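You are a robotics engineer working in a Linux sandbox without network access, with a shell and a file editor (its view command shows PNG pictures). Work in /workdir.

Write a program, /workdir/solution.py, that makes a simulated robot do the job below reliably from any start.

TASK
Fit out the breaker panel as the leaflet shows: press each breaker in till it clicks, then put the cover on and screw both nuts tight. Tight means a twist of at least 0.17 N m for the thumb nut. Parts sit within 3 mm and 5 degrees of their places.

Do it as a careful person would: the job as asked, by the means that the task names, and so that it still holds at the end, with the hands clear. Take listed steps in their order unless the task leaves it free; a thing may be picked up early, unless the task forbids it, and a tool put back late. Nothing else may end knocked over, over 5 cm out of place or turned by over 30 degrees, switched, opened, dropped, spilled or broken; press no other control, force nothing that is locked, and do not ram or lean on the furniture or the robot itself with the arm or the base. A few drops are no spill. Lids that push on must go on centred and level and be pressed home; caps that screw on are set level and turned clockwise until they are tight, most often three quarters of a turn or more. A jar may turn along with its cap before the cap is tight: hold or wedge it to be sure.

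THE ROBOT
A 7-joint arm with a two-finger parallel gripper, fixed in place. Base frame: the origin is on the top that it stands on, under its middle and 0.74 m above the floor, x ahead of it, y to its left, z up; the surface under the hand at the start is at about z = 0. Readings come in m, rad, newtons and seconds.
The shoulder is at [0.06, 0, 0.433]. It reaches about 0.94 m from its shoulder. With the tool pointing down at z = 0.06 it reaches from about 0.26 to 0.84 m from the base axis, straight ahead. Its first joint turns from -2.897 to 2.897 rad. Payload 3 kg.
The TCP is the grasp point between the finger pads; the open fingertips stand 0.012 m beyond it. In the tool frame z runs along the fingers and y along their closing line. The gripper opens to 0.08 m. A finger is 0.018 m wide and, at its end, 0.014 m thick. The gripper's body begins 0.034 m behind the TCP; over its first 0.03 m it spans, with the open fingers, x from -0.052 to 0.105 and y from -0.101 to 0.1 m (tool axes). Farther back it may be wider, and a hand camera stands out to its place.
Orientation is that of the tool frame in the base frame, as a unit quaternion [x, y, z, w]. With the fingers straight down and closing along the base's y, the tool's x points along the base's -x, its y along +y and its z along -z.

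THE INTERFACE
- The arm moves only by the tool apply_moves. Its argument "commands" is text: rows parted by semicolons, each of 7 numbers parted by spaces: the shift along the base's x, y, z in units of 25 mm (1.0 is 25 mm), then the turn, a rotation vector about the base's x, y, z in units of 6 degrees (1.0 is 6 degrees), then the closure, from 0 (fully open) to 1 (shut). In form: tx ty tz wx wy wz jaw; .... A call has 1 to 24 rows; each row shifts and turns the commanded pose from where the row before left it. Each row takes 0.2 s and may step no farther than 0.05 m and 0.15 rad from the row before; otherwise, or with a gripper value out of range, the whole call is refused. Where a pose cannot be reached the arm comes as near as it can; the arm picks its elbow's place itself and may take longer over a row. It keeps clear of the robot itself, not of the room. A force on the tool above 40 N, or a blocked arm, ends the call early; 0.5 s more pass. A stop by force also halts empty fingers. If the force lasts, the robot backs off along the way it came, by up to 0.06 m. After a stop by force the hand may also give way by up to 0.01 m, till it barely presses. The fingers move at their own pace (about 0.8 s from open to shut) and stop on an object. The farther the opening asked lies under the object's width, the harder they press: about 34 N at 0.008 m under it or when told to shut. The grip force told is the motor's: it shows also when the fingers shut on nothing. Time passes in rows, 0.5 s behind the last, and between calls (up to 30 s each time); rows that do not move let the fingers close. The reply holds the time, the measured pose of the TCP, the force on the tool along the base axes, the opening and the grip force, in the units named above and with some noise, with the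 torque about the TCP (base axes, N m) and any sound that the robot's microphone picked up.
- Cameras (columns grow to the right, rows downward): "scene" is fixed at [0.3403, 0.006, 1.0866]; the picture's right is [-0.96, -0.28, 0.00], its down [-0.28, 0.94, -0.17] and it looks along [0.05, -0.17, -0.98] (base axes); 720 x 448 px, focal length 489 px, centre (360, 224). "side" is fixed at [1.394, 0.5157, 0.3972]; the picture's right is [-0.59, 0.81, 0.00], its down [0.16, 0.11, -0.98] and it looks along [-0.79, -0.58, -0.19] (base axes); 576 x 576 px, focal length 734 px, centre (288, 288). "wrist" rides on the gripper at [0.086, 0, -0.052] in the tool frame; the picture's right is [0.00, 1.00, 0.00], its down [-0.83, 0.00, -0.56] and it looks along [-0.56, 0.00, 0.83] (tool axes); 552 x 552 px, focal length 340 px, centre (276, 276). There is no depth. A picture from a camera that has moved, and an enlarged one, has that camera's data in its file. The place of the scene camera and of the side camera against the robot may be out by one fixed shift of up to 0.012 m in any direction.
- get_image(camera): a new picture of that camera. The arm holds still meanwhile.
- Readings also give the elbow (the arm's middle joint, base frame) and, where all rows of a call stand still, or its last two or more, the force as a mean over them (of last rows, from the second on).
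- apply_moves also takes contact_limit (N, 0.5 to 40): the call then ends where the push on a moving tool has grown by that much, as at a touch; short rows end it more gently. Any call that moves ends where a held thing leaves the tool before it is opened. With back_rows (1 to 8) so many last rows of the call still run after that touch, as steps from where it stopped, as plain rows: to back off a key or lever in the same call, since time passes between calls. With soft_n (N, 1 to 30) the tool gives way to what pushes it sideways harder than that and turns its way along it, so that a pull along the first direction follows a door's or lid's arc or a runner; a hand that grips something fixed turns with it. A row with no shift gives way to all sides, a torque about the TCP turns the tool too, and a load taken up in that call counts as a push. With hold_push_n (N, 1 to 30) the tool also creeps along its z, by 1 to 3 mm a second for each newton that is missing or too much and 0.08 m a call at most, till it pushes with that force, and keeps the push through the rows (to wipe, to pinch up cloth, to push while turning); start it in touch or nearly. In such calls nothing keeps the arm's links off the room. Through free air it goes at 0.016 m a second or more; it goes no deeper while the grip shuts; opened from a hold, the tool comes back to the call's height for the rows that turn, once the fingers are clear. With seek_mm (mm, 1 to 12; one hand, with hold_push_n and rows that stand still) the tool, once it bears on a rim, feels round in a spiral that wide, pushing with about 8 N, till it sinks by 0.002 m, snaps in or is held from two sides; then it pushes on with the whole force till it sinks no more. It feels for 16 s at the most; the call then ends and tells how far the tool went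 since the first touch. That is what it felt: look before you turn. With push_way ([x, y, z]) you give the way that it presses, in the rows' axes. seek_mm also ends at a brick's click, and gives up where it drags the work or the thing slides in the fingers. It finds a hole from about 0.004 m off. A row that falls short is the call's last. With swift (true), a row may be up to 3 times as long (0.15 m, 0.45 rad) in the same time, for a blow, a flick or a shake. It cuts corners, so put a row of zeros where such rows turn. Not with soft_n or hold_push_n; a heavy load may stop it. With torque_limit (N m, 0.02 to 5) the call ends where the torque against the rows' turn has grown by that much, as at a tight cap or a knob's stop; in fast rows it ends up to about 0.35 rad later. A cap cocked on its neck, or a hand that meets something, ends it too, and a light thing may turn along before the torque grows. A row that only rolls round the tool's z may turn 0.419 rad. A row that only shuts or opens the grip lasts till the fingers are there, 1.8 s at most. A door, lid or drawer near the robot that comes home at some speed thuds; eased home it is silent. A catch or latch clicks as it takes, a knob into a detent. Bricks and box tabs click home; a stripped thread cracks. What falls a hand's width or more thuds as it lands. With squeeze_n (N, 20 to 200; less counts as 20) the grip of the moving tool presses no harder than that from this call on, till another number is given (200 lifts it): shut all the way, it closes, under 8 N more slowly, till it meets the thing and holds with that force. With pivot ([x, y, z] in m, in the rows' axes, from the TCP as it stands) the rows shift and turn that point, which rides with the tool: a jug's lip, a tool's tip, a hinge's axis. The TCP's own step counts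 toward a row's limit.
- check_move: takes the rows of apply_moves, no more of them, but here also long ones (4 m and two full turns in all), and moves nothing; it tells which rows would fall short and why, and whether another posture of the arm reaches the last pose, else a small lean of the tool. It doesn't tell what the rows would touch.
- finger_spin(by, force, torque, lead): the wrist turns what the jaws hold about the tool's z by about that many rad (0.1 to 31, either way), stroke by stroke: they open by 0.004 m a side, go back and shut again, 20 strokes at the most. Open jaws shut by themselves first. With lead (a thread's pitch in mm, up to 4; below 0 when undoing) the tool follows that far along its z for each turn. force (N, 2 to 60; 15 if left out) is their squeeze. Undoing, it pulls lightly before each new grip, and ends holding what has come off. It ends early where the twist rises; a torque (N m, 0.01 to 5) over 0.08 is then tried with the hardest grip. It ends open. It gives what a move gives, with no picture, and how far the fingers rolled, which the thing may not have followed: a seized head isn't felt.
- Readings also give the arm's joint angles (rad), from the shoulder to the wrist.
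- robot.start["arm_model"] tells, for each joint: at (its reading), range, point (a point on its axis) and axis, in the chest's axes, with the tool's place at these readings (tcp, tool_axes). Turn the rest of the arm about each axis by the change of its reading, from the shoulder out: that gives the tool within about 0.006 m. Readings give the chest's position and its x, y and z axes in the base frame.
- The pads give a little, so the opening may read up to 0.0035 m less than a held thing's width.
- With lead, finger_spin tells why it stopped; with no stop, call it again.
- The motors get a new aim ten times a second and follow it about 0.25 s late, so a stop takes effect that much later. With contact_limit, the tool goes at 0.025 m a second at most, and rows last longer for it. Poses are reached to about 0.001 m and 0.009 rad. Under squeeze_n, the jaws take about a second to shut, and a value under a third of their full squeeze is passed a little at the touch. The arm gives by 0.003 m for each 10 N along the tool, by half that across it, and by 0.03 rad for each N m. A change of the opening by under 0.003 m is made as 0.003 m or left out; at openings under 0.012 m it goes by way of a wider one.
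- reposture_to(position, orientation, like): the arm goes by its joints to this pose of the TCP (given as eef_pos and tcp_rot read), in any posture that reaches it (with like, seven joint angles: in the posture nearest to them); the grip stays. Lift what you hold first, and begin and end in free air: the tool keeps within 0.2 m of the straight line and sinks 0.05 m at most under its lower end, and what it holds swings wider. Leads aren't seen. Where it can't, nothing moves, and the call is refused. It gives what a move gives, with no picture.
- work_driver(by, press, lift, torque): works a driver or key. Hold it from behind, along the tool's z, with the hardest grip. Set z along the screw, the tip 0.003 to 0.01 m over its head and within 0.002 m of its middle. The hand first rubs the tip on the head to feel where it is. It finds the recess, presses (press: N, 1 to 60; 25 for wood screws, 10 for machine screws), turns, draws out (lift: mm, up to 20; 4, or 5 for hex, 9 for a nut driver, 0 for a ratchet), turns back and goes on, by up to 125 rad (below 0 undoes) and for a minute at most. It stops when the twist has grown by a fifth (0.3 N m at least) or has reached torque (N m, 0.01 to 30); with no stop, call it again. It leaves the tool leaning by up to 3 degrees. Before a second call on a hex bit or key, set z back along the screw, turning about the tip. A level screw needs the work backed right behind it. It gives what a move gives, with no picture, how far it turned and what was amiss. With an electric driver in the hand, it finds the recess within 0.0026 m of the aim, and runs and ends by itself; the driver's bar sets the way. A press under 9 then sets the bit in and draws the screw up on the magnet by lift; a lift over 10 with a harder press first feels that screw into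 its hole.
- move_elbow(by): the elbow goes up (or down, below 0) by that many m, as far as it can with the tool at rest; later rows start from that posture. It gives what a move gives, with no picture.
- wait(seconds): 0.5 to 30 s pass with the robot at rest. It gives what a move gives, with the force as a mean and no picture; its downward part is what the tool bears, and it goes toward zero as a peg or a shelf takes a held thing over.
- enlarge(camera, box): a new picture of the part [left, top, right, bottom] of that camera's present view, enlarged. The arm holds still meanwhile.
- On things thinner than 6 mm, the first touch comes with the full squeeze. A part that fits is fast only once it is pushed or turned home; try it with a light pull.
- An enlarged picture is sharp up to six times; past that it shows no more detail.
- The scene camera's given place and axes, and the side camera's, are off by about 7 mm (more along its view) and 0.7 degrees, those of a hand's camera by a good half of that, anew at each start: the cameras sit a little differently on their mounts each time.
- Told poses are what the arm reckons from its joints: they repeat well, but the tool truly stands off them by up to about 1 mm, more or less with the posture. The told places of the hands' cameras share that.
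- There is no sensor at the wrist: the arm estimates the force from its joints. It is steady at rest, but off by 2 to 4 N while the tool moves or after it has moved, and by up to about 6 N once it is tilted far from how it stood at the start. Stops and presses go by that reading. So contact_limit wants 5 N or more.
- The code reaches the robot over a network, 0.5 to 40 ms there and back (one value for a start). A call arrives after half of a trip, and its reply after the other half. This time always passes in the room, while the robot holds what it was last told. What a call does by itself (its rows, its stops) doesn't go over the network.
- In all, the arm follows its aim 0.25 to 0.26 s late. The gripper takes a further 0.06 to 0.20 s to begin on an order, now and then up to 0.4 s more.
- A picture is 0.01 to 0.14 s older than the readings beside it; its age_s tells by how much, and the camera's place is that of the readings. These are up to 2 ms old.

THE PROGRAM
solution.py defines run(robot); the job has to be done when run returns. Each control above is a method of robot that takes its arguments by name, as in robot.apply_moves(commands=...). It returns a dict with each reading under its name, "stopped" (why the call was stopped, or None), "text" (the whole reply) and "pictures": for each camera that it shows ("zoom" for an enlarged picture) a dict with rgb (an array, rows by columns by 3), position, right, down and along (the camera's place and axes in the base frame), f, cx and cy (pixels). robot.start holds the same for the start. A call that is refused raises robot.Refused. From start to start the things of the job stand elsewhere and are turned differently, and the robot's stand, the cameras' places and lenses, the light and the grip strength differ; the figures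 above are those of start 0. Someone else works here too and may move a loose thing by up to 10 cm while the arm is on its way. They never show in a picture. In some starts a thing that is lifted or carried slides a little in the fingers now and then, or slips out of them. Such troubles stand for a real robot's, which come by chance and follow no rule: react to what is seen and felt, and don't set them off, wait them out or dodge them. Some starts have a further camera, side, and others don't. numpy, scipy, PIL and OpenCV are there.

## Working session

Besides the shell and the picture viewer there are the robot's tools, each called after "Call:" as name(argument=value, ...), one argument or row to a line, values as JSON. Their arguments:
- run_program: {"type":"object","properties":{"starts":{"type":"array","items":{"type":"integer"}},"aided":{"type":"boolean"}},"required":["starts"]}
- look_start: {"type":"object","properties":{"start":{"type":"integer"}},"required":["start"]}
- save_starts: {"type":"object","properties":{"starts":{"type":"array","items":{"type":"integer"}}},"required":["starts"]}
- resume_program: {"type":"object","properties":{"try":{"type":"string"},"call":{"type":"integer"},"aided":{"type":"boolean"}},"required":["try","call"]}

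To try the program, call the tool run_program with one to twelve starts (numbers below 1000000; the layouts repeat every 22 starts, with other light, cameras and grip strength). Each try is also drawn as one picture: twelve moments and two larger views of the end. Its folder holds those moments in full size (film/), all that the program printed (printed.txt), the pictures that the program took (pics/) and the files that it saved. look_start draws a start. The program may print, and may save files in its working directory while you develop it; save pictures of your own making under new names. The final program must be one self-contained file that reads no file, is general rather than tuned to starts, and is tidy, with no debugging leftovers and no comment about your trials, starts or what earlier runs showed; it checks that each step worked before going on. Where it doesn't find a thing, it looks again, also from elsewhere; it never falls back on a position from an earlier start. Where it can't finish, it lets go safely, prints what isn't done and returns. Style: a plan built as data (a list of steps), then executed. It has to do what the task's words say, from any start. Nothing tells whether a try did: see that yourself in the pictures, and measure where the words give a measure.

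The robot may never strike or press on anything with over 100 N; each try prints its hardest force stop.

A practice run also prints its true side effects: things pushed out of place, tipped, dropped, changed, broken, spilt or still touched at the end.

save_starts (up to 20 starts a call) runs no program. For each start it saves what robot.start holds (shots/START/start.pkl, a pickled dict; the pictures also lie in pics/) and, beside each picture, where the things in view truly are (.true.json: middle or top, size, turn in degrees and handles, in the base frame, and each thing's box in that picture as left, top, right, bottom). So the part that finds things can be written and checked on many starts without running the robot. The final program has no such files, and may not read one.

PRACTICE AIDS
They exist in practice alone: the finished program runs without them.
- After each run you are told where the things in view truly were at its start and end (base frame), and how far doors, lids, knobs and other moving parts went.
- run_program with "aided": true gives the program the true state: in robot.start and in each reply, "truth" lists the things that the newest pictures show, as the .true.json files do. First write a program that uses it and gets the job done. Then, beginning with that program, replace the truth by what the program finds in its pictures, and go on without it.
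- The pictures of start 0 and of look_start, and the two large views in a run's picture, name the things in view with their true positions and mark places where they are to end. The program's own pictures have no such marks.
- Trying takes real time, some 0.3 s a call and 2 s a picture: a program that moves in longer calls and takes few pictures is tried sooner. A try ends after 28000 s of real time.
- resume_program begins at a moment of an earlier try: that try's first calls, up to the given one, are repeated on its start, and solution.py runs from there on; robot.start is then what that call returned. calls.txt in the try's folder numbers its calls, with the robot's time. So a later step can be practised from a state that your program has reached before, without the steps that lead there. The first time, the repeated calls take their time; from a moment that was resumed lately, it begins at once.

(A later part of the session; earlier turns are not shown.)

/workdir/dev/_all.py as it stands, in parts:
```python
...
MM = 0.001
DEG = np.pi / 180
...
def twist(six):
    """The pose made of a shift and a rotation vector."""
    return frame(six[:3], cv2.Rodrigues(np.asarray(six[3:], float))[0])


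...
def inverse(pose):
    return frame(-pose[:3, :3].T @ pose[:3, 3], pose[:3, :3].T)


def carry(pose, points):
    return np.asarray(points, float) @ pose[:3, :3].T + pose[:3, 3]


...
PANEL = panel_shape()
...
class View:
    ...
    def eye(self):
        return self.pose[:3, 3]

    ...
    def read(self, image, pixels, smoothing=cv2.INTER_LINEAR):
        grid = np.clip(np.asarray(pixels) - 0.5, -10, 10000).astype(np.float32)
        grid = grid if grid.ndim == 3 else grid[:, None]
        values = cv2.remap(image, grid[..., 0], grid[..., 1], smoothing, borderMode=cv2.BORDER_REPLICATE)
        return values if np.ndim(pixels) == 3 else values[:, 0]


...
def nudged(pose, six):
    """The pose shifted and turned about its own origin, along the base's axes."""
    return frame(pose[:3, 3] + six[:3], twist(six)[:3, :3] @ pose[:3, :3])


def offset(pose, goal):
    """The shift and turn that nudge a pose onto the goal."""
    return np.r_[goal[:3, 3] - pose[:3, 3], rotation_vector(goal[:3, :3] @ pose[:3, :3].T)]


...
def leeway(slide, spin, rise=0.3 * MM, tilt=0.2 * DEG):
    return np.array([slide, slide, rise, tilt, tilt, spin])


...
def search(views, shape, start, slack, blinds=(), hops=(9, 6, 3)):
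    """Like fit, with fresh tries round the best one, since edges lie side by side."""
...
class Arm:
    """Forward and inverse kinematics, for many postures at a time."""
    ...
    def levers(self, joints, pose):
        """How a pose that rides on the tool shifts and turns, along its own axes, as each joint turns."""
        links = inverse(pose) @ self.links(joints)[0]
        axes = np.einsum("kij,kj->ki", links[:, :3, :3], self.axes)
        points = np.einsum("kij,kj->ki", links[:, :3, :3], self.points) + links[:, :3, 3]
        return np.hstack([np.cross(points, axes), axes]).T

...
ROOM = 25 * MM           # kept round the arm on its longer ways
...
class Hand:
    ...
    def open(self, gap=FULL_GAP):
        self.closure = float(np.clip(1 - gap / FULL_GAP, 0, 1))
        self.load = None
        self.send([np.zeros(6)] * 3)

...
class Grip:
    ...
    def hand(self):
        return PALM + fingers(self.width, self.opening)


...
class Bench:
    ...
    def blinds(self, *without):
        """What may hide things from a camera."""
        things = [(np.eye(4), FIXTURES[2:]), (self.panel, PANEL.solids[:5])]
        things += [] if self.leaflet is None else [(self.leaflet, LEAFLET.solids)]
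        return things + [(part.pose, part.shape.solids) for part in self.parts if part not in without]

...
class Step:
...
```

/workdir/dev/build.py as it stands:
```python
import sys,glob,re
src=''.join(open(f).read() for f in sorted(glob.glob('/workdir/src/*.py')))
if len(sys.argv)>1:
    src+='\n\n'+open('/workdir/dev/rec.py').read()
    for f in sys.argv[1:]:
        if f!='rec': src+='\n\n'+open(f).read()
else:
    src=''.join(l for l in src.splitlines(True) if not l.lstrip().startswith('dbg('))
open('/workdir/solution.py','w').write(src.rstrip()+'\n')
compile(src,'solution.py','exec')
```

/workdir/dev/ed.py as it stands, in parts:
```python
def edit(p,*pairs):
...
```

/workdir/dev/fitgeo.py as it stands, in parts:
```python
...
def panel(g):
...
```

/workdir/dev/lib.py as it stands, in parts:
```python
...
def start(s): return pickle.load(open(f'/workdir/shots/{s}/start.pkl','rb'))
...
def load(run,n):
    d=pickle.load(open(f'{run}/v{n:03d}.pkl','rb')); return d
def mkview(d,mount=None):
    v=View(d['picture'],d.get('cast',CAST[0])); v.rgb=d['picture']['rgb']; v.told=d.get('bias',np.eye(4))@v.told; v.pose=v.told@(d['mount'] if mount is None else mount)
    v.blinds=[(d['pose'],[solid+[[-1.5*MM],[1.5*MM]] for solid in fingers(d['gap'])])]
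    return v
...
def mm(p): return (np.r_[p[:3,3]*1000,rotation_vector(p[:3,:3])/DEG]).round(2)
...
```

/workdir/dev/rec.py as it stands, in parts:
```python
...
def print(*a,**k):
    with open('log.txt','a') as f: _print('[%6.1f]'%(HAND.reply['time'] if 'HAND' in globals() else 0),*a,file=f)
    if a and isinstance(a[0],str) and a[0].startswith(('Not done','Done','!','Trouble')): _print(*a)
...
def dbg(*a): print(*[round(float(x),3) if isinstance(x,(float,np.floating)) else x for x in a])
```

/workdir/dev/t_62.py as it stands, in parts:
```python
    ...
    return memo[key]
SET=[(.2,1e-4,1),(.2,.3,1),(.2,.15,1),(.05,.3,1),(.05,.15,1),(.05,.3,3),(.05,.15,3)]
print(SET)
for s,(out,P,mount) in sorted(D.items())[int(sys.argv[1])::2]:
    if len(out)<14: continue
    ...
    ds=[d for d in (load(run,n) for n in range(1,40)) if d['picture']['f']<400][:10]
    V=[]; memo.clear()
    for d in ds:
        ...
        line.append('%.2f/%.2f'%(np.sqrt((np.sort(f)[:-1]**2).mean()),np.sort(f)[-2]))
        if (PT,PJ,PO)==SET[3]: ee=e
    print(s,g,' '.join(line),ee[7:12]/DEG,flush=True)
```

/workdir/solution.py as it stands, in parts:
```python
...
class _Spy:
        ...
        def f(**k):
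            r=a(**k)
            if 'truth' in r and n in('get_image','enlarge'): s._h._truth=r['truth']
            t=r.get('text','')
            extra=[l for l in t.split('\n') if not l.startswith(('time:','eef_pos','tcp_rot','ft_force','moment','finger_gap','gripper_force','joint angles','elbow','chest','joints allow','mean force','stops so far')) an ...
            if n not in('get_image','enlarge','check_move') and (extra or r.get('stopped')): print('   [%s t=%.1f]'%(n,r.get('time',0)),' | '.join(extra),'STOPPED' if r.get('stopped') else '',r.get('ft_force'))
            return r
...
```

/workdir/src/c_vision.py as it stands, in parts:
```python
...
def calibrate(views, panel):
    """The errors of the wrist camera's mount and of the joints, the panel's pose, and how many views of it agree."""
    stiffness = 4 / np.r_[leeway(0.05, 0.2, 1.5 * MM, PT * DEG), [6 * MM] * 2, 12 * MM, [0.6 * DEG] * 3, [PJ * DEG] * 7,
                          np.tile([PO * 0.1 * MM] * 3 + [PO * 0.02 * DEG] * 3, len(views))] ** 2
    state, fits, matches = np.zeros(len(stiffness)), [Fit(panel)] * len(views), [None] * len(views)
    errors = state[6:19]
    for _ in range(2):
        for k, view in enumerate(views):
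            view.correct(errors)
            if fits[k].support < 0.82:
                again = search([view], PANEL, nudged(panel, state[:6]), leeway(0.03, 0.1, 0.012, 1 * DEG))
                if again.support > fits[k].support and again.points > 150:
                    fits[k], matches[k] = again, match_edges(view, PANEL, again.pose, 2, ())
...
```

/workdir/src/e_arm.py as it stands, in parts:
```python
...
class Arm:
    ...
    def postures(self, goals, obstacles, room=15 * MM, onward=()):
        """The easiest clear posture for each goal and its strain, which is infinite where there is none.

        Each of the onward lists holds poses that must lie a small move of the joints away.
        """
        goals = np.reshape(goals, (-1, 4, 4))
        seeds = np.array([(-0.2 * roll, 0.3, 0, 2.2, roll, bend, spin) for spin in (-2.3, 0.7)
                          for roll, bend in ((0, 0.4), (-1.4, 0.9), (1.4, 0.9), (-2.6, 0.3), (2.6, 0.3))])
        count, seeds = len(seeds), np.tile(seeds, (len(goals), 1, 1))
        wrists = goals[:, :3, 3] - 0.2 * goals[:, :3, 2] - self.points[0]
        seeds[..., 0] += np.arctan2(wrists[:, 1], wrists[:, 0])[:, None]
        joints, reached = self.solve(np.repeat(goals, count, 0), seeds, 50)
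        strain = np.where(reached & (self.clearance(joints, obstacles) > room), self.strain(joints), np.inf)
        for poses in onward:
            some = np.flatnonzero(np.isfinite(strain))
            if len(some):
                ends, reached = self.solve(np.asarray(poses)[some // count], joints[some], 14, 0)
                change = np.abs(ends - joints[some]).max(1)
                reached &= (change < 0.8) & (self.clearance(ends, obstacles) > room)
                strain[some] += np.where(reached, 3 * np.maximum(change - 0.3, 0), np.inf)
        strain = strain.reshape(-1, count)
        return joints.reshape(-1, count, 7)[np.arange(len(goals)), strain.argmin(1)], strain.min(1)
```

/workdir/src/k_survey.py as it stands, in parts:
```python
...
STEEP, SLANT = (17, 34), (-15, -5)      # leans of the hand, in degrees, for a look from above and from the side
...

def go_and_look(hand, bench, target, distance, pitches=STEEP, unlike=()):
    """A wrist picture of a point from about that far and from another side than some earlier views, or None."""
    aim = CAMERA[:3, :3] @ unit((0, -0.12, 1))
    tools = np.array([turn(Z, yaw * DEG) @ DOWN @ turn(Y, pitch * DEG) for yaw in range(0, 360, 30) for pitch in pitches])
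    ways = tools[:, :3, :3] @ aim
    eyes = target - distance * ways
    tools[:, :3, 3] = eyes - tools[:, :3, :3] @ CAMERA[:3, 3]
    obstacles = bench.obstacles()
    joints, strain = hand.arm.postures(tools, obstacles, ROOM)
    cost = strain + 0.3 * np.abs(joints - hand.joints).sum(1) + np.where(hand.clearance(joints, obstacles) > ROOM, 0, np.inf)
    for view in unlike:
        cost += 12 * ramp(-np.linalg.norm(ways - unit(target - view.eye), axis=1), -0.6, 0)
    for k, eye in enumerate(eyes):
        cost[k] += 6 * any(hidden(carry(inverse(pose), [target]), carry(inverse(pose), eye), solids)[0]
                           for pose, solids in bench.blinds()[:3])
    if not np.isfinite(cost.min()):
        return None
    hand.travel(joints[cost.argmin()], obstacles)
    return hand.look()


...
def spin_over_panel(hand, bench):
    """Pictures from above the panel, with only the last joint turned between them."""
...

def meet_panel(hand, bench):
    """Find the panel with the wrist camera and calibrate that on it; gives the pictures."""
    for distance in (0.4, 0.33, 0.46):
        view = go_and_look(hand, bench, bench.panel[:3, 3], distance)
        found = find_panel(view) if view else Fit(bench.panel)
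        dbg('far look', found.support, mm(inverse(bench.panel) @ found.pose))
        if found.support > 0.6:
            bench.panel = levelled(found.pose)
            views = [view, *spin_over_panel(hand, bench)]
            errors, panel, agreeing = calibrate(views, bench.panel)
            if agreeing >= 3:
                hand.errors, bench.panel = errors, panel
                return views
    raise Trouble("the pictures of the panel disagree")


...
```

```bash
cd /workdir && cat > dev/t_64.py <<'EOF'
exec(open('dev/lib.py').read())
from scipy.optimize import least_squares
np.set_printoptions(precision=2,suppress=True,linewidth=220)
D={int(f[6:-4]):pickle.load(open(f,'rb')) for f in glob.glob('dev/o_*.pkl')}
d=load('runs/059_start62',45); D[62]=(pickle.load(open('dev/o62.pkl','rb')),d['bench'][0],d['mount'])
class R: pass
r=R(); r.start=start(18); arm=Arm(r.start)
for s,(out,P,mount) in sorted(D.items()):
    if len(out)<14: continue
    L=[np.hstack([np.eye(6),arm.levers(q,told)]) for n,told,c,q in out]
    def res(x,pj):
        o=[]
        for (n,told,c,q),l in zip(out,L):
            e=offset(nudged(P,x[13:]),told@twist(l@x[:13])@c); o.append(np.r_[e[:3]/MM,e[3:]/DEG*3])
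        return np.r_[np.concatenate(o),x[6:13]/DEG*pj]
    line=[]
    for pj in (1e3,1):
        sol=least_squares(res,np.zeros(19),args=(pj,),x_scale=1e-3,loss='soft_l1',f_scale=.4)
        R_=sol.fun[:-7].reshape(-1,6); line.append(np.sqrt(np.median((R_[:,:3]**2).sum(1))))
    Q=np.array([q for *_,q in out])
    print(s,len(out),'flipped',(abs(Q[:,4])>2).sum(),np.round(line,2),sol.x[7:12]/DEG,'tilt',mm(nudged(P,sol.x[13:]))[2:3],nudged(P,sol.x[13:])[2,:2]/DEG,'worst',np.sort(np.linalg.norm(R_[:,:3],axis=1))[-3:])
EOF
python3 dev/t_64.py
```

```text
35 28 flipped 3 [0.25 0.2 ] [-0.01 -0.09 -0.05 -0.06  0.06] tilt [0.58] [-0.04 -0.02] worst [0.33 0.37 0.42]
36 30 flipped 0 [0.26 0.24] [ 0.05  0.03 -0.05  0.07  0.02] tilt [0.48] [ 0.04 -0.05] worst [0.55 0.62 1.11]
37 36 flipped 0 [0.37 0.39] [ 0.16  0.03 -0.05  0.03  0.06] tilt [0.89] [ 0.15 -0.03] worst [1.1  1.37 1.4 ]
38 22 flipped 0 [0.34 0.31] [ 0.12 -0.13 -0.06 -0.03 -0.1 ] tilt [0.15] [0.18 0.11] worst [0.74 1.15 1.23]
39 33 flipped 0 [0.29 0.28] [ 0.01  0.02  0.02  0.03 -0.01] tilt [0.78] [0.03 0.05] worst [0.78 0.93 1.42]
40 15 flipped 1 [0.35 0.35] [ 0.04 -0.02 -0.02  0.01 -0.06] tilt [-0.24] [0.05 0.08] worst [0.75 0.85 1.65]
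41 31 flipped 0 [0.27 0.22] [ 0.01  0.11 -0.01  0.03  0.05] tilt [0.68] [ 0.03 -0.04] worst [0.47 0.48 0.5 ]
43 27 flipped 0 [0.41 0.21] [-0.   -0.12  0.14 -0.17 -0.3 ] tilt [-0.03] [ 0.16 -0.01] worst [0.57 0.75 1.03]
44 34 flipped 1 [0.35 0.32] [ 0.05 -0.06 -0.04  0.04  0.04] tilt [0.53] [0.09 0.01] worst [0.71 0.88 1.19]
45 30 flipped 0 [0.25 0.25] [ 0.16  0.02 -0.02  0.02  0.  ] tilt [-0.83] [ 0.12 -0.06] worst [0.55 0.57 5.14]
46 31 flipped 9 [0.19 0.22] [ 0.01  0.   -0.    0.    0.01] tilt [0.9] [ 0.05 -0.06] worst [0.44 0.48 0.99]
47 14 flipped 0 [0.19 0.16] [ 0.03 -0.03 -0.09  0.02  0.14] tilt [1.39] [ 0.07 -0.01] worst [0.21 0.27 0.29]
48 34 flipped 0 [0.32 0.33] [ 0.01  0.02  0.02  0.03 -0.01] tilt [0.08] [ 0.03 -0.06] worst [1.19 1.38 1.43]
49 30 flipped 0 [0.29 0.21] [ 0.02 -0.05 -0.   -0.05  0.02] tilt [0.36] [ 0.08 -0.07] worst [0.45 0.52 0.9 ]
50 31 flipped 1 [0.34 0.3 ] [-0.08 -0.05 -0.02  0.07 -0.01] tilt [1.04] [-0.09  0.01] worst [0.9  1.45 2.18]
51 15 flipped 0 [0.4  0.39] [ 0.23  0.02 -0.03 -0.02 -0.1 ] tilt [-1.39] [0.14 0.03] worst [0.52 0.57 2.23]
52 26 flipped 0 [0.43 0.41] [-0.04 -0.07  0.02 -0.09  0.02] tilt [0.12] [0.14 0.01] worst [0.73 1.05 1.83]
54 42 flipped 0 [0.4  0.27] [ 0.1  -0.01 -0.01 -0.11 -0.07] tilt [0.25] [ 0.03 -0.05] worst [0.6  0.6  1.37]
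55 31 flipped 11 [0.21 0.2 ] [-0.01 -0.01 -0.01  0.    0.01] tilt [0.92] [-0.04 -0.12] worst [0.41 0.52 0.75]
62 69 flipped 22 [1.56 0.28] [-0.09 -0.08  0.15  0.2  -0.39] tilt [0.77] [ 0.08 -0.06] worst [0.76 0.98 1.24]
```

```bash
cd /workdir && cat > dev/t_65.py <<'EOF'
exec(open('dev/lib.py').read())
import sys
np.set_printoptions(precision=2,suppress=True,linewidth=220)
class R: pass
r=R(); r.start=start(18); arm=Arm(r.start)
for s in map(int,sys.argv[1:]):
    out,P,mount=pickle.load(open('dev/o_%d.pkl'%s,'rb'))
    run=glob.glob('runs/04[34]_start%d'%s)[0]
    ds=[(n,d) for n,d in ((n,load(run,n)) for n in range(1,40)) if d['picture']['f']<400][:10]
    for n,d in ds:
        v=mkview(d,mount)
        f=search([v],PANEL,P,leeway(0.03,0.1,0.012,1*DEG))
        print(s,n,d['joints'],'%.2f'%f.support,f.points,mm(inverse(P)@f.pose))
EOF
python3 dev/t_65.py 36 51
```

```text
36 1 [-0.77 -0.69 -0.01  2.73 -0.01  1.1   0.01] 0.86 581 [ 0.84  0.37 -0.31  0.16 -0.37 -0.06]
36 2 [-0.8  -0.08 -0.04  2.44  0.06  1.08  0.16] 0.95 652 [ 0.06 -0.12 -0.42  0.1   0.12  0.02]
36 3 [-0.78  0.02 -0.01  2.71 -0.01  0.41  1.58] 0.96 801 [-0.09  0.12 -0.12  0.08  0.06  0.05]
36 4 [-0.78  0.02 -0.01  2.71  0.    0.41 -0.  ] 0.96 825 [-0.06 -0.15 -0.04 -0.1   0.02 -0.03]
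36 5 [-0.79  0.02 -0.    2.71 -0.    0.41 -1.57] 0.92 880 [-0.04 -0.09  0.09 -0.02 -0.07  0.  ]
36 6 [-0.79  0.02  0.01  2.72 -0.01  0.4  -3.14] 0.97 865 [ 0.1   0.04 -0.04  0.01 -0.09  0.  ]
36 7 [-0.86  0.07 -0.11  2.54 -0.07  0.24 -3.  ] 0.88 636 [ 0.21 -0.6  -0.41 -0.09 -0.08  0.02]
36 12 [-0.84 -0.04 -0.24  2.57 -0.34  1.16 -0.34] 0.95 436 [-0.14  0.28 -0.46 -0.03 -0.17  0.02]
36 13 [-0.28 -0.02  0.27  2.54 -0.31  1.16 -0.34] 0.97 505 [-0.18  0.45 -0.17  0.    0.05  0.01]
36 15 [-0.22  0.32  0.01  2.02 -0.23  1.04 -0.59] 0.83 170 [-0.55 -0.11  1.31  0.12  0.25 -0.13]
51 1 [ 0.01 -0.69 -0.01  2.73 -0.    1.1   0.  ] 0.91 459 [ 0.95 -0.23 -0.97 -0.06 -0.06  0.08]
51 2 [-0.58 -0.08 -0.04  2.44 -0.04  1.08 -0.08] 0.87 675 [-0.19  0.01 -0.    0.1   0.03  0.02]
51 3 [-0.57  0.09 -0.05  2.44 -0.03  0.91 -0.08] 0.88 818 [-0.32  0.26  0.47  0.03 -0.17 -0.03]
51 4 [-0.56 -0.21 -0.06  2.4  -0.04  1.24 -0.08] 0.90 578 [ 0.09 -0.4  -0.67  0.25  0.15  0.03]
51 5 [-0.6   0.03  0.    2.71  0.    0.4   1.58] 0.88 908 [ 0.01 -0.03  0.18 -0.15  0.06  0.06]
51 6 [-0.61  0.03  0.02  2.71 -0.01  0.4   0.01] 0.92 819 [ 0.12  0.06  0.17  0.05 -0.07 -0.07]
51 7 [-0.63  0.03  0.04  2.71 -0.01  0.41 -1.57] 0.89 858 [-0.15  0.12 -0.27  0.02  0.    0.03]
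51 8 [-0.66  0.02  0.06  2.71  0.    0.4  -3.15] 0.87 805 [ 0.18  0.04 -0.22 -0.15 -0.02 -0.06]
51 9 [-0.75  0.04 -0.1   2.57 -0.22  0.25 -2.74] 0.83 690 [ 0.01 -0.88 -0.38 -0.22 -0.01  0.02]
51 13 [-0.76 -0.09 -0.15  2.62 -0.24  1.18 -0.23] 0.89 445 [-0.53 -0.05 -0.06 -0.08  0.04 -0.05]
```

```bash
cd /workdir && sed -i 's/\[PJ \* DEG\] \* 7/np.array(PJ) * DEG/' src/c_vision.py && python3 - <<'EOF'
s=open('/workdir/dev/t_62.py').read()
s=s.replace("SET=[(.2,1e-4,1),(.2,.3,1),(.2,.15,1),(.05,.3,1),(.05,.15,1),(.05,.3,3),(.05,.15,3)]",
"A=np.array([.01,.06,.04,.07,.15,.2,.01]); SET=[(.2,[1e-4]*7,1),(.2,A/2,1),(.2,A,1),(.1,A,1),(.1,A*2,1),(.1,A,2)]")
s=s.replace("print(SET)\n","")
s=s.replace("if (PT,PJ,PO)==SET[3]: ee=e","if len(line)==4: ee=e")
s=s.replace("    V=[]; memo.clear()","""    if len(sys.argv)>2:
        fl=[[n for n,_,_,q in out if q[4]*sg>2][:1] for sg in (1,-1)]; fl=fl[0]+fl[1]
        if not fl: continue
        ds+=[load(run,n) for n in fl]
    V=[]; memo.clear()""")
open('/workdir/dev/t_62.py','w').write(s)
EOF
(python3 dev/t_62.py 0 > /tmp/a0.txt & python3 dev/t_62.py 1 > /tmp/a1.txt; wait; cat /tmp/a0.txt /tmp/a1.txt | sort -n)
```

```text
35 10 0.38/0.66 0.39/0.64 0.38/0.65 0.38/0.64 0.37/0.64 0.38/0.64 [-0.02 -0.    0.   -0.09  0.03]
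36 9 0.41/0.93 0.33/0.62 0.38/0.65 0.37/0.67 0.51/0.77 0.42/0.76 [ 0.02  0.02  0.01  0.01 -0.11]
37 10 0.66/1.44 0.63/1.39 0.67/1.43 0.66/1.41 0.69/1.41 0.59/1.36 [ 0.    0.02 -0.05  0.01  0.13]
38 9 0.49/1.44 0.49/1.43 0.49/1.43 0.47/1.40 0.47/1.37 0.46/1.36 [-0.01 -0.02 -0.04 -0.02 -0.03]
39 10 0.47/1.28 0.50/1.24 0.51/1.24 0.50/1.24 0.52/1.24 0.52/1.23 [-0.    0.01 -0.01  0.05 -0.03]
40 8 0.49/0.95 0.48/0.99 0.49/1.00 0.50/1.01 0.52/1.02 0.49/1.06 [ 0.01  0.01 -0.02  0.02 -0.01]
41 10 0.33/0.59 0.32/0.60 0.32/0.60 0.32/0.59 0.31/0.58 0.32/0.61 [0.   0.01 0.02 0.   0.02]
43 10 0.78/1.61 0.49/1.19 0.42/1.05 0.42/1.06 0.37/0.97 0.48/1.17 [-0.02 -0.02  0.07 -0.12 -0.23]
44 9 0.54/1.28 0.47/0.94 0.46/1.04 0.46/1.04 0.46/1.09 0.46/0.99 [ 0.   -0.02 -0.03  0.05  0.07]
45 10 0.34/0.90 0.35/0.82 0.34/0.79 0.34/0.79 0.34/0.76 0.36/0.81 [ 0.01 -0.    0.01  0.04  0.04]
46 10 0.26/0.53 0.27/0.58 0.27/0.59 0.28/0.60 0.28/0.62 0.27/0.56 [-0.01 -0.   -0.   -0.01 -0.  ]
47 8 0.28/0.43 0.27/0.41 0.26/0.38 0.25/0.38 0.23/0.35 0.26/0.41 [ 0.01  0.   -0.03  0.    0.03]
48 10 0.64/1.41 0.64/1.46 0.68/1.59 0.68/1.59 0.75/1.80 0.65/1.58 [-0.05 -0.   -0.04  0.05  0.09]
49 10 0.38/0.81 0.34/0.79 0.35/0.83 0.35/0.83 0.35/0.87 0.34/0.76 [-0.01  0.    0.02 -0.06 -0.04]
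50 10 0.62/1.54 0.55/1.61 0.57/1.61 0.57/1.60 0.63/1.65 0.53/1.56 [-0.04 -0.03 -0.04  0.07  0.02]
51 10 0.53/0.91 0.45/0.82 0.55/1.07 0.55/1.07 0.76/1.50 0.72/1.02 [ 0.04  0.02  0.06 -0.04 -0.2 ]
52 10 0.58/1.20 0.54/1.06 0.54/1.04 0.54/1.04 0.53/1.03 0.51/1.08 [-0.02  0.01  0.03 -0.11 -0.04]
54 10 0.47/1.07 0.41/0.88 0.39/0.77 0.39/0.72 0.40/0.81 0.42/1.06 [ 0.03  0.01  0.02 -0.08 -0.03]
55 10 0.28/0.55 0.38/0.67 0.47/0.75 0.48/0.75 0.56/0.93 0.56/0.92 [ 0.02  0.    0.01 -0.06 -0.04]
62 10 3.05/6.14 1.26/2.59 0.83/1.61 0.79/1.53 0.52/0.98 0.90/1.85 [-0.04 -0.02  0.05  0.22 -0.31]
```

```bash
cd /workdir && (python3 dev/t_62.py 0 f > /tmp/b0.txt & python3 dev/t_62.py 1 f > /tmp/b1.txt; wait; cat /tmp/b0.txt /tmp/b1.txt | sort -n)
```

```text
35 10 0.38/0.66 0.39/0.64 0.38/0.65 0.38/0.64 0.37/0.64 0.38/0.64 [-0.02 -0.    0.   -0.09  0.03]
40 9 0.58/1.28 0.48/0.94 0.47/0.93 0.47/0.93 0.48/0.95 0.47/0.99 [-0.02 -0.01  0.02  0.02 -0.05]
44 10 0.53/1.26 0.46/1.00 0.44/0.94 0.44/0.94 0.43/0.89 0.44/0.94 [ 0.   -0.03 -0.01  0.05  0.04]
46 10 0.26/0.53 0.27/0.58 0.27/0.59 0.28/0.60 0.28/0.62 0.27/0.56 [-0.01 -0.   -0.   -0.01 -0.  ]
50 10 0.62/1.54 0.55/1.61 0.57/1.61 0.57/1.60 0.63/1.65 0.53/1.56 [-0.04 -0.03 -0.04  0.07  0.02]
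55 10 0.28/0.55 0.38/0.67 0.47/0.75 0.48/0.75 0.56/0.93 0.56/0.92 [ 0.02  0.    0.01 -0.06 -0.04]
62 11 2.78/5.30 0.52/1.07 0.42/0.97 0.42/0.99 0.40/1.03 0.47/1.00 [-0.08 -0.05  0.12  0.2  -0.42]
```

```bash
cd /workdir && cat dev/ed.py && python3 - <<'EOF'
exec(open('/workdir/dev/ed.py').read())
edit('c_vision.py',
(('''    stiffness = 4 / np.r_[leeway(0.05, 0.2, 1.5 * MM, PT''','''    state, fits, matches'''),
'''    stiffness = 4 / np.r_[leeway(0.05, 0.2, 1.5 * MM, 0.1 * DEG), [6 * MM] * 2, 12 * MM, [0.6 * DEG] * 3,
                          np.array([0.01, 0.06, 0.04, 0.07, 0.15, 0.2, 0.01]) * DEG,
                          np.tile([0.1 * MM] * 3 + [0.02 * DEG] * 3, len(views))] ** 2
'''))
EOF
sed -n 198,212p src/c_vision.py; grep -n "postures(" src/*.py
```

```text
def edit(p,*pairs):
    p='/workdir/src/'+p; s=open(p).read()
    for a,b in pairs:
        if isinstance(a,tuple):
            i=s.index(a[0]); j=s.index(a[1],i) if a[1] else len(s); s=s[:i]+b+s[j:]
        else:
            assert s.count(a)==1,(p,a,s.count(a)); s=s.replace(a,b)
    open(p,'w').write(s)
    return best


def calibrate(views, panel):
    """The errors of the wrist camera's mount and of the joints, the panel's pose, and how many views of it agree."""
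    stiffness = 4 / np.r_[leeway(0.05, 0.2, 1.5 * MM, 0.1 * DEG), [6 * MM] * 2, 12 * MM, [0.6 * DEG] * 3,
                          np.array([0.01, 0.06, 0.04, 0.07, 0.15, 0.2, 0.01]) * DEG,
                          np.tile([0.1 * MM] * 3 + [0.02 * DEG] * 3, len(views))] ** 2
    state, fits, matches = np.zeros(len(stiffness)), [Fit(panel)] * len(views), [None] * len(views)
    errors = state[6:19]
    for _ in range(2):
        for k, view in enumerate(views):
            view.correct(errors)
            if fits[k].support < 0.82:
                again = search([view], PANEL, nudged(panel, state[:6]), leeway(0.03, 0.1, 0.012, 1 * DEG))
src/e_arm.py:166:    def postures(self, goals, obstacles, room=15 * MM, onward=()):
src/k_survey.py:16:    joints, strain = hand.arm.postures(tools, obstacles, ROOM)
src/k_survey.py:78:    joints, strain = hand.arm.postures(tools, obstacles)
src/l_plan.py:103:    joints, strain = arm.postures(tools, obstacles, onward=(tools @ shift(z=-HOVER), shift(z=LIFT) @ tools))
src/n_fit.py:10:    joints, strain = hand.arm.postures(tools, obstacles, onward=[shift(z=rise) @ tools])
```

```bash
cd /workdir && python3 - <<'EOF'
exec(open('/workdir/dev/ed.py').read())
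edit('c_vision.py',
(('''    stiffness = 4 / np.r_[leeway(0.05, 0.2, 1.5 * MM, 0.1''','''    state, fits, matches'''),
'''    mount = np.r_[6 * MM, 6 * MM, 12 * MM, [0.6 * DEG] * 3]
    joints = np.array([0.01, 0.06, 0.04, 0.07, 0.15, 0.2, 0.01]) * DEG      # the first and last show as panel and mount
    jitter = np.tile([0.1 * MM] * 3 + [0.02 * DEG] * 3, len(views))
    stiffness = 4 / np.r_[leeway(0.05, 0.2, 1.5 * MM, 0.1 * DEG), mount, joints, jitter] ** 2
'''))
edit('e_arm.py',
('''    def postures(self, goals, obstacles, room=15 * MM, onward=()):''','''    def postures(self, goals, obstacles, room=15 * MM, onward=(), forearm=None):'''),
('''        Each of the onward lists holds poses that must lie a small move of the joints away.
''','''        Each of the onward lists holds poses that must lie a small move of the joints away; forearm is a wished roll of it.
'''),
('''        for poses in onward:
''','''        if forearm is not None:
            strain += 10 * np.abs(joints[:, 4] - forearm)
        for poses in onward:
'''))
edit('k_survey.py',
('pitches=STEEP, unlike=()):','pitches=STEEP, unlike=(), forearm=None):'),
('hand.arm.postures(tools, obstacles, ROOM)','hand.arm.postures(tools, obstacles, ROOM, forearm=forearm)'),
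('''def meet_panel(hand, bench):''','''def roll_over_panel(hand, bench):
    """Pictures of the panel with the forearm rolled over to either side, in which errors of the wrist's joints show."""
    views = [go_and_look(hand, bench, bench.panel[:3, 3], 0.33, (-15, 0, 17), forearm=roll) for roll in (2.5, -2.5)]
    return [view for view in views if view]


def meet_panel(hand, bench):'''),
('''            views = [view, *spin_over_panel(hand, bench)]
''','''            views = [view, *spin_over_panel(hand, bench), *roll_over_panel(hand, bench)]
'''),
('''            if agreeing >= 3:''','''            dbg('first', agreeing, len(views), mm(twist(errors[:6])), (errors[6:] / DEG).round(2), mm(panel))
            if agreeing >= 4:'''))
EOF
cat > dev/e17.py <<'EOF'
def check_errors(hand,bench):
    P=bench.panel; out=[]
    for k,(x,y,d,pit,fa) in enumerate([(0,0,.22,(0,),2.5),(0,0,.22,(0,),-2.5),(0.05,0,.25,(-15,5),2.5),(-.05,0,.25,(-15,5),-2.5),(0,0,.25,(17,34),1.4),(0,0,.25,(17,34),-1.4),(0,0,.2,(0,),0),(0.1,0,.3,(-15,),0)]):
        v=go_and_look(hand,bench,carry(P,(x,y,0)),d,pit,forearm=fa)
        if not v: continue
        f=search([v],PANEL,P,leeway(4*MM,1*DEG,4*MM,1*DEG),bench.blinds()[2:],(4,))
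        dbg('check',hand.joints.round(1),f.support,f.points,mm(inverse(P)@f.pose))
_gal=go_and_look
def go_and_look(hand,*a,**k):
    v=_gal(hand,*a,**k)
    if k.get('forearm') is not None: dbg('  rolled',k['forearm'],hand.joints.round(2))
    return v
PLAN=PLAN[:1]+[Step('check',check_errors)]
ATTEMPTS=3
EOF
python3 dev/build.py dev/e17.py && echo ok
```

```text
ok
```

Call:
run_program(
  starts=[62,43,36,53],
  aided=true,
)

```text
start 62: the program ran to its end; ended at 156 s after 89 calls; force stops 0; side effects: none; picture: runs/060_start62/film.png
truly, at the start (base frame, m): panel cover middle [0.02, -0.321, 0.03], turned 95.0 degrees; red double breaker middle [0.551, -0.238, 0.025], turned -57.0 degrees; green breaker middle [0.518, -0.142, 0.012], turned -155.0 degrees; blue breaker middle [0.545, -0.421, 0.012], turned -127.0 degrees; green breaker middle [0.334, -0.005, 0.012], turned 29.0 degrees; yellow double breaker middle [0.436, -0.224, 0.025], turned 130.0 degrees; blue breaker middle [0.332, -0.172, 0.037], turned -73.0 degrees; thumb nut middle [0.407, -0.367, 0.007], turned 11.0 degrees; thumb nut middle [0.261, -0.122, 0.007], turned 174.0 degrees; cover rest middle [0.02, -0.321, 0.009], turned -175.0 degrees; panel leaflet middle [0.27, -0.564, 0.133], turned 180.0 degrees; blue knob middle [-0.165, -0.365, 0.019], turned 0.0 degrees; blue cartridge middle [-0.165, -0.275, 0.027], turned -110.0 degrees; bonnet nut middle [-0.165, -0.19, 0.006], turned 0.0 degrees; red knob middle [-0.25, -0.365, 0.019], turned 0.0 degrees
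truly, at the end (base frame, m): panel cover middle [0.02, -0.321, 0.03], turned 95.0 degrees; red double breaker middle [0.551, -0.238, 0.025], turned -57.0 degrees; green breaker middle [0.518, -0.142, 0.012], turned -155.0 degrees; blue breaker middle [0.545, -0.421, 0.012], turned -127.0 degrees; green breaker middle [0.334, -0.005, 0.012], turned 29.0 degrees; yellow double breaker middle [0.436, -0.224, 0.025], turned 130.0 degrees; blue breaker middle [0.332, -0.172, 0.037], turned -73.0 degrees; thumb nut middle [0.407, -0.367, 0.007], turned 11.0 degrees; thumb nut middle [0.261, -0.122, 0.007], turned 174.0 degrees; panel leaflet middle [0.27, -0.564, 0.133], turned 180.0 degrees; cover rest middle [0.02, -0.321, 0.009], turned -175.0 degrees; blue knob middle [-0.165, -0.365, 0.019], turned 0.0 degrees; blue cartridge middle [-0.165, -0.275, 0.027], turned -110.0 degrees
Done: the panel is fitted out.

start 43: the program ran to its end; ended at 146 s after 85 calls; force stops 0; side effects: none; picture: runs/060_start43/film.png
truly, at the start (base frame, m): panel cover middle [0.328, -0.025, 0.03], turned 123.0 degrees; red double breaker middle [0.537, 0.404, 0.025], turned 49.0 degrees; green breaker middle [0.352, 0.316, 0.012], turned 81.0 degrees; blue breaker middle [0.654, 0.342, 0.012], turned 109.0 degrees; green breaker middle [0.773, 0.21, 0.012], turned 114.0 degrees; yellow double breaker middle [0.395, 0.203, 0.025], turned -119.0 degrees; blue breaker middle [0.827, 0.351, 0.037], turned 128.0 degrees; thumb nut middle [0.672, 0.191, 0.007], turned 66.0 degrees; thumb nut middle [0.449, 0.289, 0.007], turned -21.0 degrees; panel leaflet middle [0.626, -0.102, 0.133], turned -131.0 degrees; cover rest middle [0.328, -0.025, 0.009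], turned -147.0 degrees
truly, at the end (base frame, m): panel cover middle [0.328, -0.025, 0.03], turned 123.0 degrees; red double breaker middle [0.537, 0.404, 0.025], turned 49.0 degrees; green breaker middle [0.352, 0.316, 0.012], turned 81.0 degrees; blue breaker middle [0.654, 0.342, 0.012], turned 109.0 degrees; green breaker middle [0.773, 0.21, 0.012], turned 114.0 degrees; yellow double breaker middle [0.395, 0.203, 0.025], turned -119.0 degrees; blue breaker middle [0.827, 0.351, 0.037], turned 128.0 degrees; thumb nut middle [0.672, 0.191, 0.007], turned 66.0 degrees; thumb nut middle [0.449, 0.289, 0.007], turned -21.0 degrees; panel leaflet middle [0.626, -0.102, 0.133], turned -131.0 degrees; cover rest middle [0.328, -0.025, 0.009], turned -147.0 degrees; blue knob middle [0.283, -0.233, 0.019], turned 45.0 degrees; blue cartridge middle [0.219, -0.17, 0.027], turned -65.0 degrees
Done: the panel is fitted out.

start 36: the program ran to its end; ended at 170 s after 96 calls; force stops 0; side effects: none; picture: runs/060_start36/film.png
truly, at the start (base frame, m): panel cover middle [0.076, -0.274, 0.03], turned 92.0 degrees; red double breaker middle [0.648, -0.15, 0.025], turned 130.0 degrees; green breaker middle [0.59, -0.296, 0.012], turned 62.0 degrees; blue breaker middle [0.482, -0.224, 0.037], turned -179.0 degrees; green breaker middle [0.676, -0.297, 0.012], turned -149.0 degrees; yellow double breaker middle [0.275, -0.117, 0.025], turned -92.0 degrees; blue breaker middle [0.627, -0.43, 0.012], turned 26.0 degrees; thumb nut middle [0.507, -0.347, 0.007], turned -109.0 degrees; thumb nut middle [0.366, -0.429, 0.007], turned -51.0 degrees; panel leaflet middle [0.312, -0.567, 0.133], turned -179.0 degrees
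truly, at the end (base frame, m): panel cover middle [0.076, -0.274, 0.03], turned 92.0 degrees; red double breaker middle [0.648, -0.15, 0.025], turned 130.0 degrees; green breaker middle [0.59, -0.296, 0.012], turned 62.0 degrees; blue breaker middle [0.482, -0.224, 0.037], turned -179.0 degrees; green breaker middle [0.676, -0.297, 0.012], turned -149.0 degrees; yellow double breaker middle [0.275, -0.117, 0.025], turned -92.0 degrees; blue breaker middle [0.627, -0.43, 0.012], turned 26.0 degrees; thumb nut middle [0.507, -0.347, 0.007], turned -109.0 degrees; thumb nut middle [0.366, -0.429, 0.007], turned -51.0 degrees; panel leaflet middle [0.312, -0.567, 0.133], turned -179.0 degrees; cover rest middle [0.076, -0.274, 0.009], turned -178.0 degrees; blue knob middle [-0.065, -0.365, 0.019], turned 0.0 degrees; blue cartridge middle [-0.065, -0.275, 0.027], turned -110.0 degrees
Done: the panel is fitted out.

start 53: the program ran to its end; ended at 221 s after 96 calls; force stops 0; side effects: none; picture: runs/060_start53/film.png
truly, at the start (base frame, m): panel cover middle [0.238, 0.244, 0.03], turned 175.0 degrees; red double breaker middle [0.442, 0.666, 0.025], turned 135.0 degrees; green breaker middle [0.401, 0.51, 0.037], turned 156.0 degrees; blue breaker middle [0.151, 0.422, 0.012], turned -38.0 degrees; green breaker middle [0.149, 0.761, 0.012], turned 102.0 degrees; yellow double breaker middle [0.087, 0.536, 0.025], turned -42.0 degrees; blue breaker middle [0.245, 0.643, 0.012], turned 67.0 degrees; thumb nut middle [0.332, 0.654, 0.007], turned 48.0 degrees; thumb nut middle [0.065, 0.381, 0.007], turned 109.0 degrees
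truly, at the end (base frame, m): panel cover middle [0.238, 0.244, 0.03], turned 175.0 degrees; red double breaker middle [0.442, 0.666, 0.025], turned 135.0 degrees; green breaker middle [0.401, 0.51, 0.037], turned 156.0 degrees; blue breaker middle [0.151, 0.422, 0.012], turned -38.0 degrees; green breaker middle [0.149, 0.761, 0.012], turned 102.0 degrees; yellow double breaker middle [0.087, 0.536, 0.025], turned -42.0 degrees; blue breaker middle [0.245, 0.643, 0.012], turned 67.0 degrees; thumb nut middle [0.332, 0.654, 0.007], turned 48.0 degrees; thumb nut middle [0.065, 0.381, 0.007], turned 109.0 degrees; panel leaflet middle [0.552, 0.372, 0.133], turned -87.0 degrees; cover rest middle [0.238, 0.244, 0.009], turned -95.0 degrees; blue knob middle [0.365, 0.035, 0.019], turned 90.0 degrees; blue cartridge middle [0.275, 0.035, 0.027], turned -20.0 degrees
Done: the panel is fitted out.
```

```bash
cd /workdir && for s in 62 43 36 53; do echo == $s; cut -c1-200 runs/060_start$s/log.txt; done
```

```text
== 62
[   9.6] far look 0.949 [-1.    6.28 -5.3  -0.09 -0.26  0.55]
[  38.1]   rolled 2.5 [-0.64  0.06 -0.08  2.56  2.53 -0.39  1.41]
[  49.5]   rolled -2.5 [-0.9   0.05 -0.38  2.58 -2.5  -0.37 -1.35]
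[  49.5] first 7 7 [ 1.55 -0.22 -5.47  0.09 -0.14  0.46] [ 0.   -0.    0.    0.02  0.2  -0.42  0.  ] [ 250.27 -295.36   -0.13    0.05    0.04  179.95]
[  83.0] calibrated 12 [ 1.37  0.2  -6.21  0.08 -0.09  0.4 ] [ 0.   -0.01  0.    0.08  0.18 -0.4   0.  ] [ 249.76 -294.57    0.41   -0.07    0.02 -179.96]
[  83.0] missing []
[  93.6]   rolled 2.5 [-1.34  0.53  0.48  2.28  2.57 -0.44  0.14]
[  93.6] check [-1.3  0.5  0.5  2.3  2.6 -0.4  0.1] 0.903 841 [-0.62 -0.11  0.13 -0.02  0.05 -0.01]
[ 105.3]   rolled -2.5 [-0.59  0.5  -0.51  2.35 -2.52 -0.41 -2.66]
[ 105.3] check [-0.6  0.5 -0.5  2.4 -2.5 -0.4 -2.7] 0.915 956 [ 0.02 -0.02 -0.16  0.02 -0.02 -0.02]
[ 117.3]   rolled 2.5 [ 0.33  0.33 -0.86  2.82  2.4   0.03 -1.32]
[ 117.3] check [ 0.3  0.3 -0.9  2.8  2.4  0.  -1.3] 0.842 605 [-0.38  0.12 -0.07 -0.01  0.01  0.1 ]
[ 128.3]   rolled -2.5 [ 0.12  0.4  -0.89  2.57 -2.45 -0.18 -2.95]
[ 128.3] check [ 0.1  0.4 -0.9  2.6 -2.4 -0.2 -2.9] 0.829 614 [ 0.22  0.41 -0.15  0.06 -0.09 -0.01]
[ 136.9]   rolled 1.4 [-0.86  0.09 -0.09  2.82  1.35  0.26  0.87]
[ 136.9] check [-0.9  0.1 -0.1  2.8  1.4  0.3  0.9] 0.937 916 [ 0.03  0.08 -0.06  0.07 -0.11  0.02]
[ 143.1]   rolled -1.4 [-0.46  0.14 -0.2   2.8  -1.4   0.56 -0.38]
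[ 143.1] check [-0.5  0.1 -0.2  2.8 -1.4  0.6 -0.4] 0.932 908 [-0.17  0.07  0.2  -0.02 -0.03 -0.04]
[ 146.8]   rolled 0 [-1.01  0.28  0.02  2.84 -0.03  0.02  0.61]
[ 146.8] check [-1.   0.3  0.   2.8 -0.   0.   0.6] 0.915 850 [-0.27 -0.2  -0.09 -0.01  0.03  0.06]
[ 154.5]   rolled 0 [-1.2   0.19 -0.    2.51 -0.07  0.7  -3.25]
[ 154.5] check [-1.2  0.2 -0.   2.5 -0.1  0.7 -3.2] 0.878 615 [-0.14 -0.46 -0.08 -0.1  -0.04  0.01]
[ 156.1] Done: the panel is fitted out.
== 43
[  10.3] far look 0.946 [-9.59 16.53  2.85 -0.31 -0.33  0.45]
[  34.5]   rolled 2.5 [ 0.15  0.16  0.4   2.55  2.4  -0.3  -1.9 ]
[  45.0]   rolled -2.5 [ 0.23  0.17 -0.36  2.54 -2.38 -0.31  1.78]
[  45.0] first 7 7 [ 0.09 -3.09  2.53 -0.28 -0.02 -0.03] [ 0.   -0.02  0.01  0.1  -0.11 -0.25 -0.  ] [ 526.87  108.57    0.06   -0.05   -0.05 -135.11]
[  82.3] calibrated 11 [ 0.02 -3.18  2.81 -0.26 -0.03  0.03] [ 0.   -0.03 -0.01  0.11 -0.17 -0.24  0.  ] [ 526.71  108.23   -0.23   -0.07   -0.08 -135.13]
[  82.3] missing []
[  91.2]   rolled 2.5 [ 0.87  0.5  -0.53  2.37  0.65  0.41  1.88]
[  91.2] check [ 0.9  0.5 -0.5  2.4  0.6  0.4  1.9] 0.913 796 [ 0.16  0.11 -0.07  0.01 -0.14  0.  ]
[ 101.6]   rolled -2.5 [-0.44  0.52  0.59  2.36 -0.72  0.43 -3.43]
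[ 101.6] check [-0.4  0.5  0.6  2.4 -0.7  0.4 -3.4] 0.901 790 [-0.84 -0.31  0.57 -0.02 -0.01 -0.06]
[ 109.0]   rolled 2.5 [ 0.58  0.32 -0.15  2.52  2.39 -0.09 -1.94]
[ 109.0] check [ 0.6  0.3 -0.2  2.5  2.4 -0.1 -1.9] 0.868 763 [-0.04  0.25 -0.21  0.06 -0.13 -0.05]
[ 121.3]   rolled -2.5 [ 0.68  0.53 -0.43  2.15 -2.65 -0.28 -3.27]
[ 121.3] check [ 0.7  0.5 -0.4  2.1 -2.7 -0.3 -3.3] 0.891 661 [-0.13  0.02 -0.    0.07  0.02 -0.04]
[ 131.8]   rolled 1.4 [ 0.42  0.32 -0.03  2.52  1.35  0.05  1.66]
[ 131.8] check [ 0.4  0.3 -0.   2.5  1.4  0.   1.7] 0.974 913 [ 0.07  0.16  0.11 -0.03 -0.14 -0.02]
[ 138.9]   rolled -1.4 [ 0.12  0.32 -0.06  2.52 -1.32  0.   -1.75]
[ 138.9] check [ 0.1  0.3 -0.1  2.5 -1.3  0.  -1.8] 0.968 958 [-0.24 -0.11  0.16 -0.03 -0.11 -0.01]
[ 142.3]   rolled 0 [ 0.18  0.45  0.04  2.42 -0.05  0.27 -2.36]
[ 142.3] check [ 0.2  0.5  0.   2.4 -0.1  0.3 -2.4] 0.913 781 [-0.45 -0.4   0.31  0.01 -0.1   0.03]
[ 144.3]   rolled 0 [-0.    0.38  0.07  2.19 -0.01  0.83 -3.07]
[ 144.3] check [-0.   0.4  0.1  2.2 -0.   0.8 -3.1] 0.78 648 [-0.28 -0.28  0.3   0.05  0.13 -0.05]
[ 146.1] Done: the panel is fitted out.
== 36
[  19.9] far look 0.967 [-3.29 -2.45  1.42  0.33 -0.25  0.16]
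[  44.2]   rolled 2.5 [-0.36  0.21  0.12  2.51  2.44 -0.45 -1.17]
[  54.9]   rolled -2.5 [-1.24  0.24 -0.14  2.48 -2.46 -0.47  1.15]
[  54.9] first 7 7 [ 5.89 -3.87 -0.18  0.15  0.3  -0.  ] [ 0.   -0.01  0.    0.    0.04 -0.   -0.  ] [ 349.87 -294.8     0.58    0.07    0.02  179.98]
[  93.7] calibrated 11 [ 5.68 -3.92 -0.11  0.13  0.36 -0.05] [ 0.   -0.01  0.01 -0.03  0.06 -0.01 -0.  ] [ 350.27 -295.05    0.7    -0.03   -0.07 -179.96]
[  93.7] missing []
[ 109.7]   rolled 2.5 [ 0.55  0.87 -1.13  2.48  1.37  0.78  1.99]
[ 109.7] check [ 0.6  0.9 -1.1  2.5  1.4  0.8  2. ] 0.937 834 [ 0.01 -0.14  0.09 -0.02  0.04  0.08]
[ 125.9]   rolled -2.5 [-2.02  0.71  1.05  2.52 -1.27  0.63 -3.56]
[ 125.9] check [-2.   0.7  1.   2.5 -1.3  0.6 -3.6] 0.931 828 [ 0.03 -0.03  0.12  0.05 -0.03 -0.07]
[ 135.1]   rolled 2.5 [-0.1   0.26 -0.49  2.67  2.57 -0.   -2.1 ]
[ 135.1] check [-0.1  0.3 -0.5  2.7  2.6 -0.  -2.1] 0.819 758 [-0.19 -0.11  0.12 -0.11  0.    0.06]
[ 147.3]   rolled -2.5 [ 0.24  0.63 -0.85  2.24 -2.5  -0.39 -2.64]
[ 147.3] check [ 0.2  0.6 -0.8  2.2 -2.5 -0.4 -2.6] 0.893 625 [-0.26 -0.31  0.05 -0.09 -0.04 -0.05]
[ 156.2]   rolled 1.4 [-0.76  0.19  0.03  2.67  1.33  0.19  1.12]
[ 156.2] check [-0.8  0.2  0.   2.7  1.3  0.2  1.1] 0.965 992 [ 0.01 -0.05  0.21 -0.06 -0.06  0.08]
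[ 162.3]   rolled -1.4 [-0.8   0.19 -0.06  2.67 -1.32  0.18 -1.14]
[ 162.3] check [-0.8  0.2 -0.1  2.7 -1.3  0.2 -1.1] 0.966 1008 [ 0.13 -0.07  0.25 -0.03  0.03 -0.04]
[ 165.8]   rolled 0 [-0.84  0.36  0.02  2.62 -0.06  0.16 -2.33]
[ 165.8] check [-0.8  0.4  0.   2.6 -0.1  0.2 -2.3] 0.934 816 [ 0.24 -0.02  0.28  0.02 -0.01  0.03]
[ 167.9]   rolled 0 [-1.05  0.28  0.04  2.35 -0.    0.77 -3.1 ]
[ 167.9] check [-1.1  0.3  0.   2.4 -0.   0.8 -3.1] 0.853 586 [ 0.35 -0.06 -0.2  -0.01 -0.05  0.08]
[ 169.5] Done: the panel is fitted out.
== 53
[  82.0] far look 0.952 [-11.99 -26.49  -3.89  -0.21   0.02  -0.01]
[ 107.0]   rolled 2.5 [ 1.28  0.32  0.23  2.3   2.45 -0.46 -1.55]
[ 117.6]   rolled -2.5 [ 0.96  0.29 -0.24  2.35 -2.44 -0.42  1.67]
[ 117.6] first 6 7 [-4.26  0.41 -3.86 -0.16 -0.28  0.04] [ 0.    0.    0.    0.06  0.13 -0.04  0.  ] [295.18 449.97  -0.63  -0.    -0.   -90.15]
[ 157.7] calibrated 11 [-4.5   0.92 -4.55 -0.16 -0.2  -0.06] [ 0.   -0.01 -0.01  0.07  0.1  -0.02  0.  ] [295.22 449.6    0.18  -0.01   0.01 -89.99]
[ 157.7] missing []
[ 167.7]   rolled 2.5 [ 1.54  0.5  -0.38  2.3   0.47  0.41  1.82]
[ 167.7] check [ 1.5  0.5 -0.4  2.3  0.5  0.4  1.8] 0.958 787 [ 0.42 -0.08 -0.05  0.   -0.09 -0.03]
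[ 178.3]   rolled -2.5 [ 0.3   0.64  0.73  2.26 -0.86  0.54 -3.53]
[ 178.3] check [ 0.3  0.6  0.7  2.3 -0.9  0.5 -3.5] 0.911 788 [-0.46  0.    0.62 -0.01 -0.02 -0.03]
[ 185.9]   rolled 2.5 [ 1.05  0.35  0.17  2.45  2.31 -0.13 -2.16]
[ 185.9] check [ 1.1  0.3  0.2  2.5  2.3 -0.1 -2.2] 0.807 717 [ 0.36  0.16 -0.29  0.17 -0.14 -0.08]
[ 196.7]   rolled -2.5 [ 1.83  0.74 -0.72  1.95 -2.49 -0.48 -2.93]
[ 196.7] check [ 1.8  0.7 -0.7  2.  -2.5 -0.5 -2.9] 0.925 679 [ 0.44 -0.4  -0.69 -0.06 -0.05 -0.04]
[ 205.2]   rolled 1.4 [0.87 0.36 0.02 2.42 1.37 0.55 0.66]
[ 205.2] check [0.9 0.4 0.  2.4 1.4 0.6 0.7] 0.944 939 [ 0.15 -0.16  0.02  0.01 -0.1   0.01]
[ 211.3]   rolled -1.4 [ 1.35  0.38 -0.04  2.4  -1.26  0.58 -0.67]
[ 211.3] check [ 1.3  0.4 -0.   2.4 -1.3  0.6 -0.7] 0.949 968 [ 0.23 -0.31 -0.28 -0.11 -0.06 -0.04]
[ 214.8]   rolled 0 [ 1.06  0.49  0.02  2.34 -0.02  0.31 -1.  ]
[ 214.8] check [ 1.1  0.5  0.   2.3 -0.   0.3 -1. ] 0.88 818 [ 0.05 -0.2   0.31  0.1  -0.03  0.02]
[ 220.0]   rolled 0 [ 1.03  0.44 -0.03  2.1   0.    0.87 -3.19]
[ 220.0] check [ 1.   0.4 -0.   2.1  0.   0.9 -3.2] 0.912 687 [-0.53 -0.17  0.2   0.    0.1  -0.06]
[ 221.4] Done: the panel is fitted out.
```

```bash
cd /workdir && python3 dev/build.py && python3 dev/lint.py 125; python3 dev/build.py rec && echo ok; cat dev/sumlog.py
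```

```text
unused def run
2413 lines
ok
import sys,re,glob
for r in sorted(glob.glob('/workdir/runs/%s_*'%sys.argv[1]),key=lambda r:int(r.split('start')[1])):
    L=open(r+'/log.txt').read().splitlines(); print('==',r.split('/')[-1],len([l for l in L if '] pick' in l]),'picks')
    for l in L:
        show=any(k in l for k in('Trouble','Not done','slid?','limit at 40','out of reach','heard: ','sought','Refused','blocked','left the tool')) and not ('heard: snap ' in l and '|' not in l)
        if 'hover v' in l and ('False' in l): show=True
        if 'stands v' in l and ('False' in l): show=True
        if 'missing' in l and '[]' not in l: show=True
        m=re.search(r'in hand v \d+ (\S+) \d+ \[([^\]]*)\]',l)
        if m:
            a=[abs(float(x)) for x in m[2].split()]
            if float(m[1])<.62 or max(a[:3])>1.6 or max(a[3:])>1.6: show=True
        m=re.search(r'after \w+ v \d+ (\S+) \d+ \[([^\]]*)\]',l)
        if m:
            a=[abs(float(x)) for x in m[2].split()]
            if float(m[1])<.65 or max(a[:3])>1.3 or max(a[3:])>1.3: show=True
        m=re.search(r'(nut touch|  touch|laid) (\S+)',l)
        if m and float(m[2])>{'nut touch':7,'  touch':3,'laid':1.5}[m[1]]: show=True
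        if show: print(l[:int(sys.argv[2]) if len(sys.argv)>2 else 190])
```

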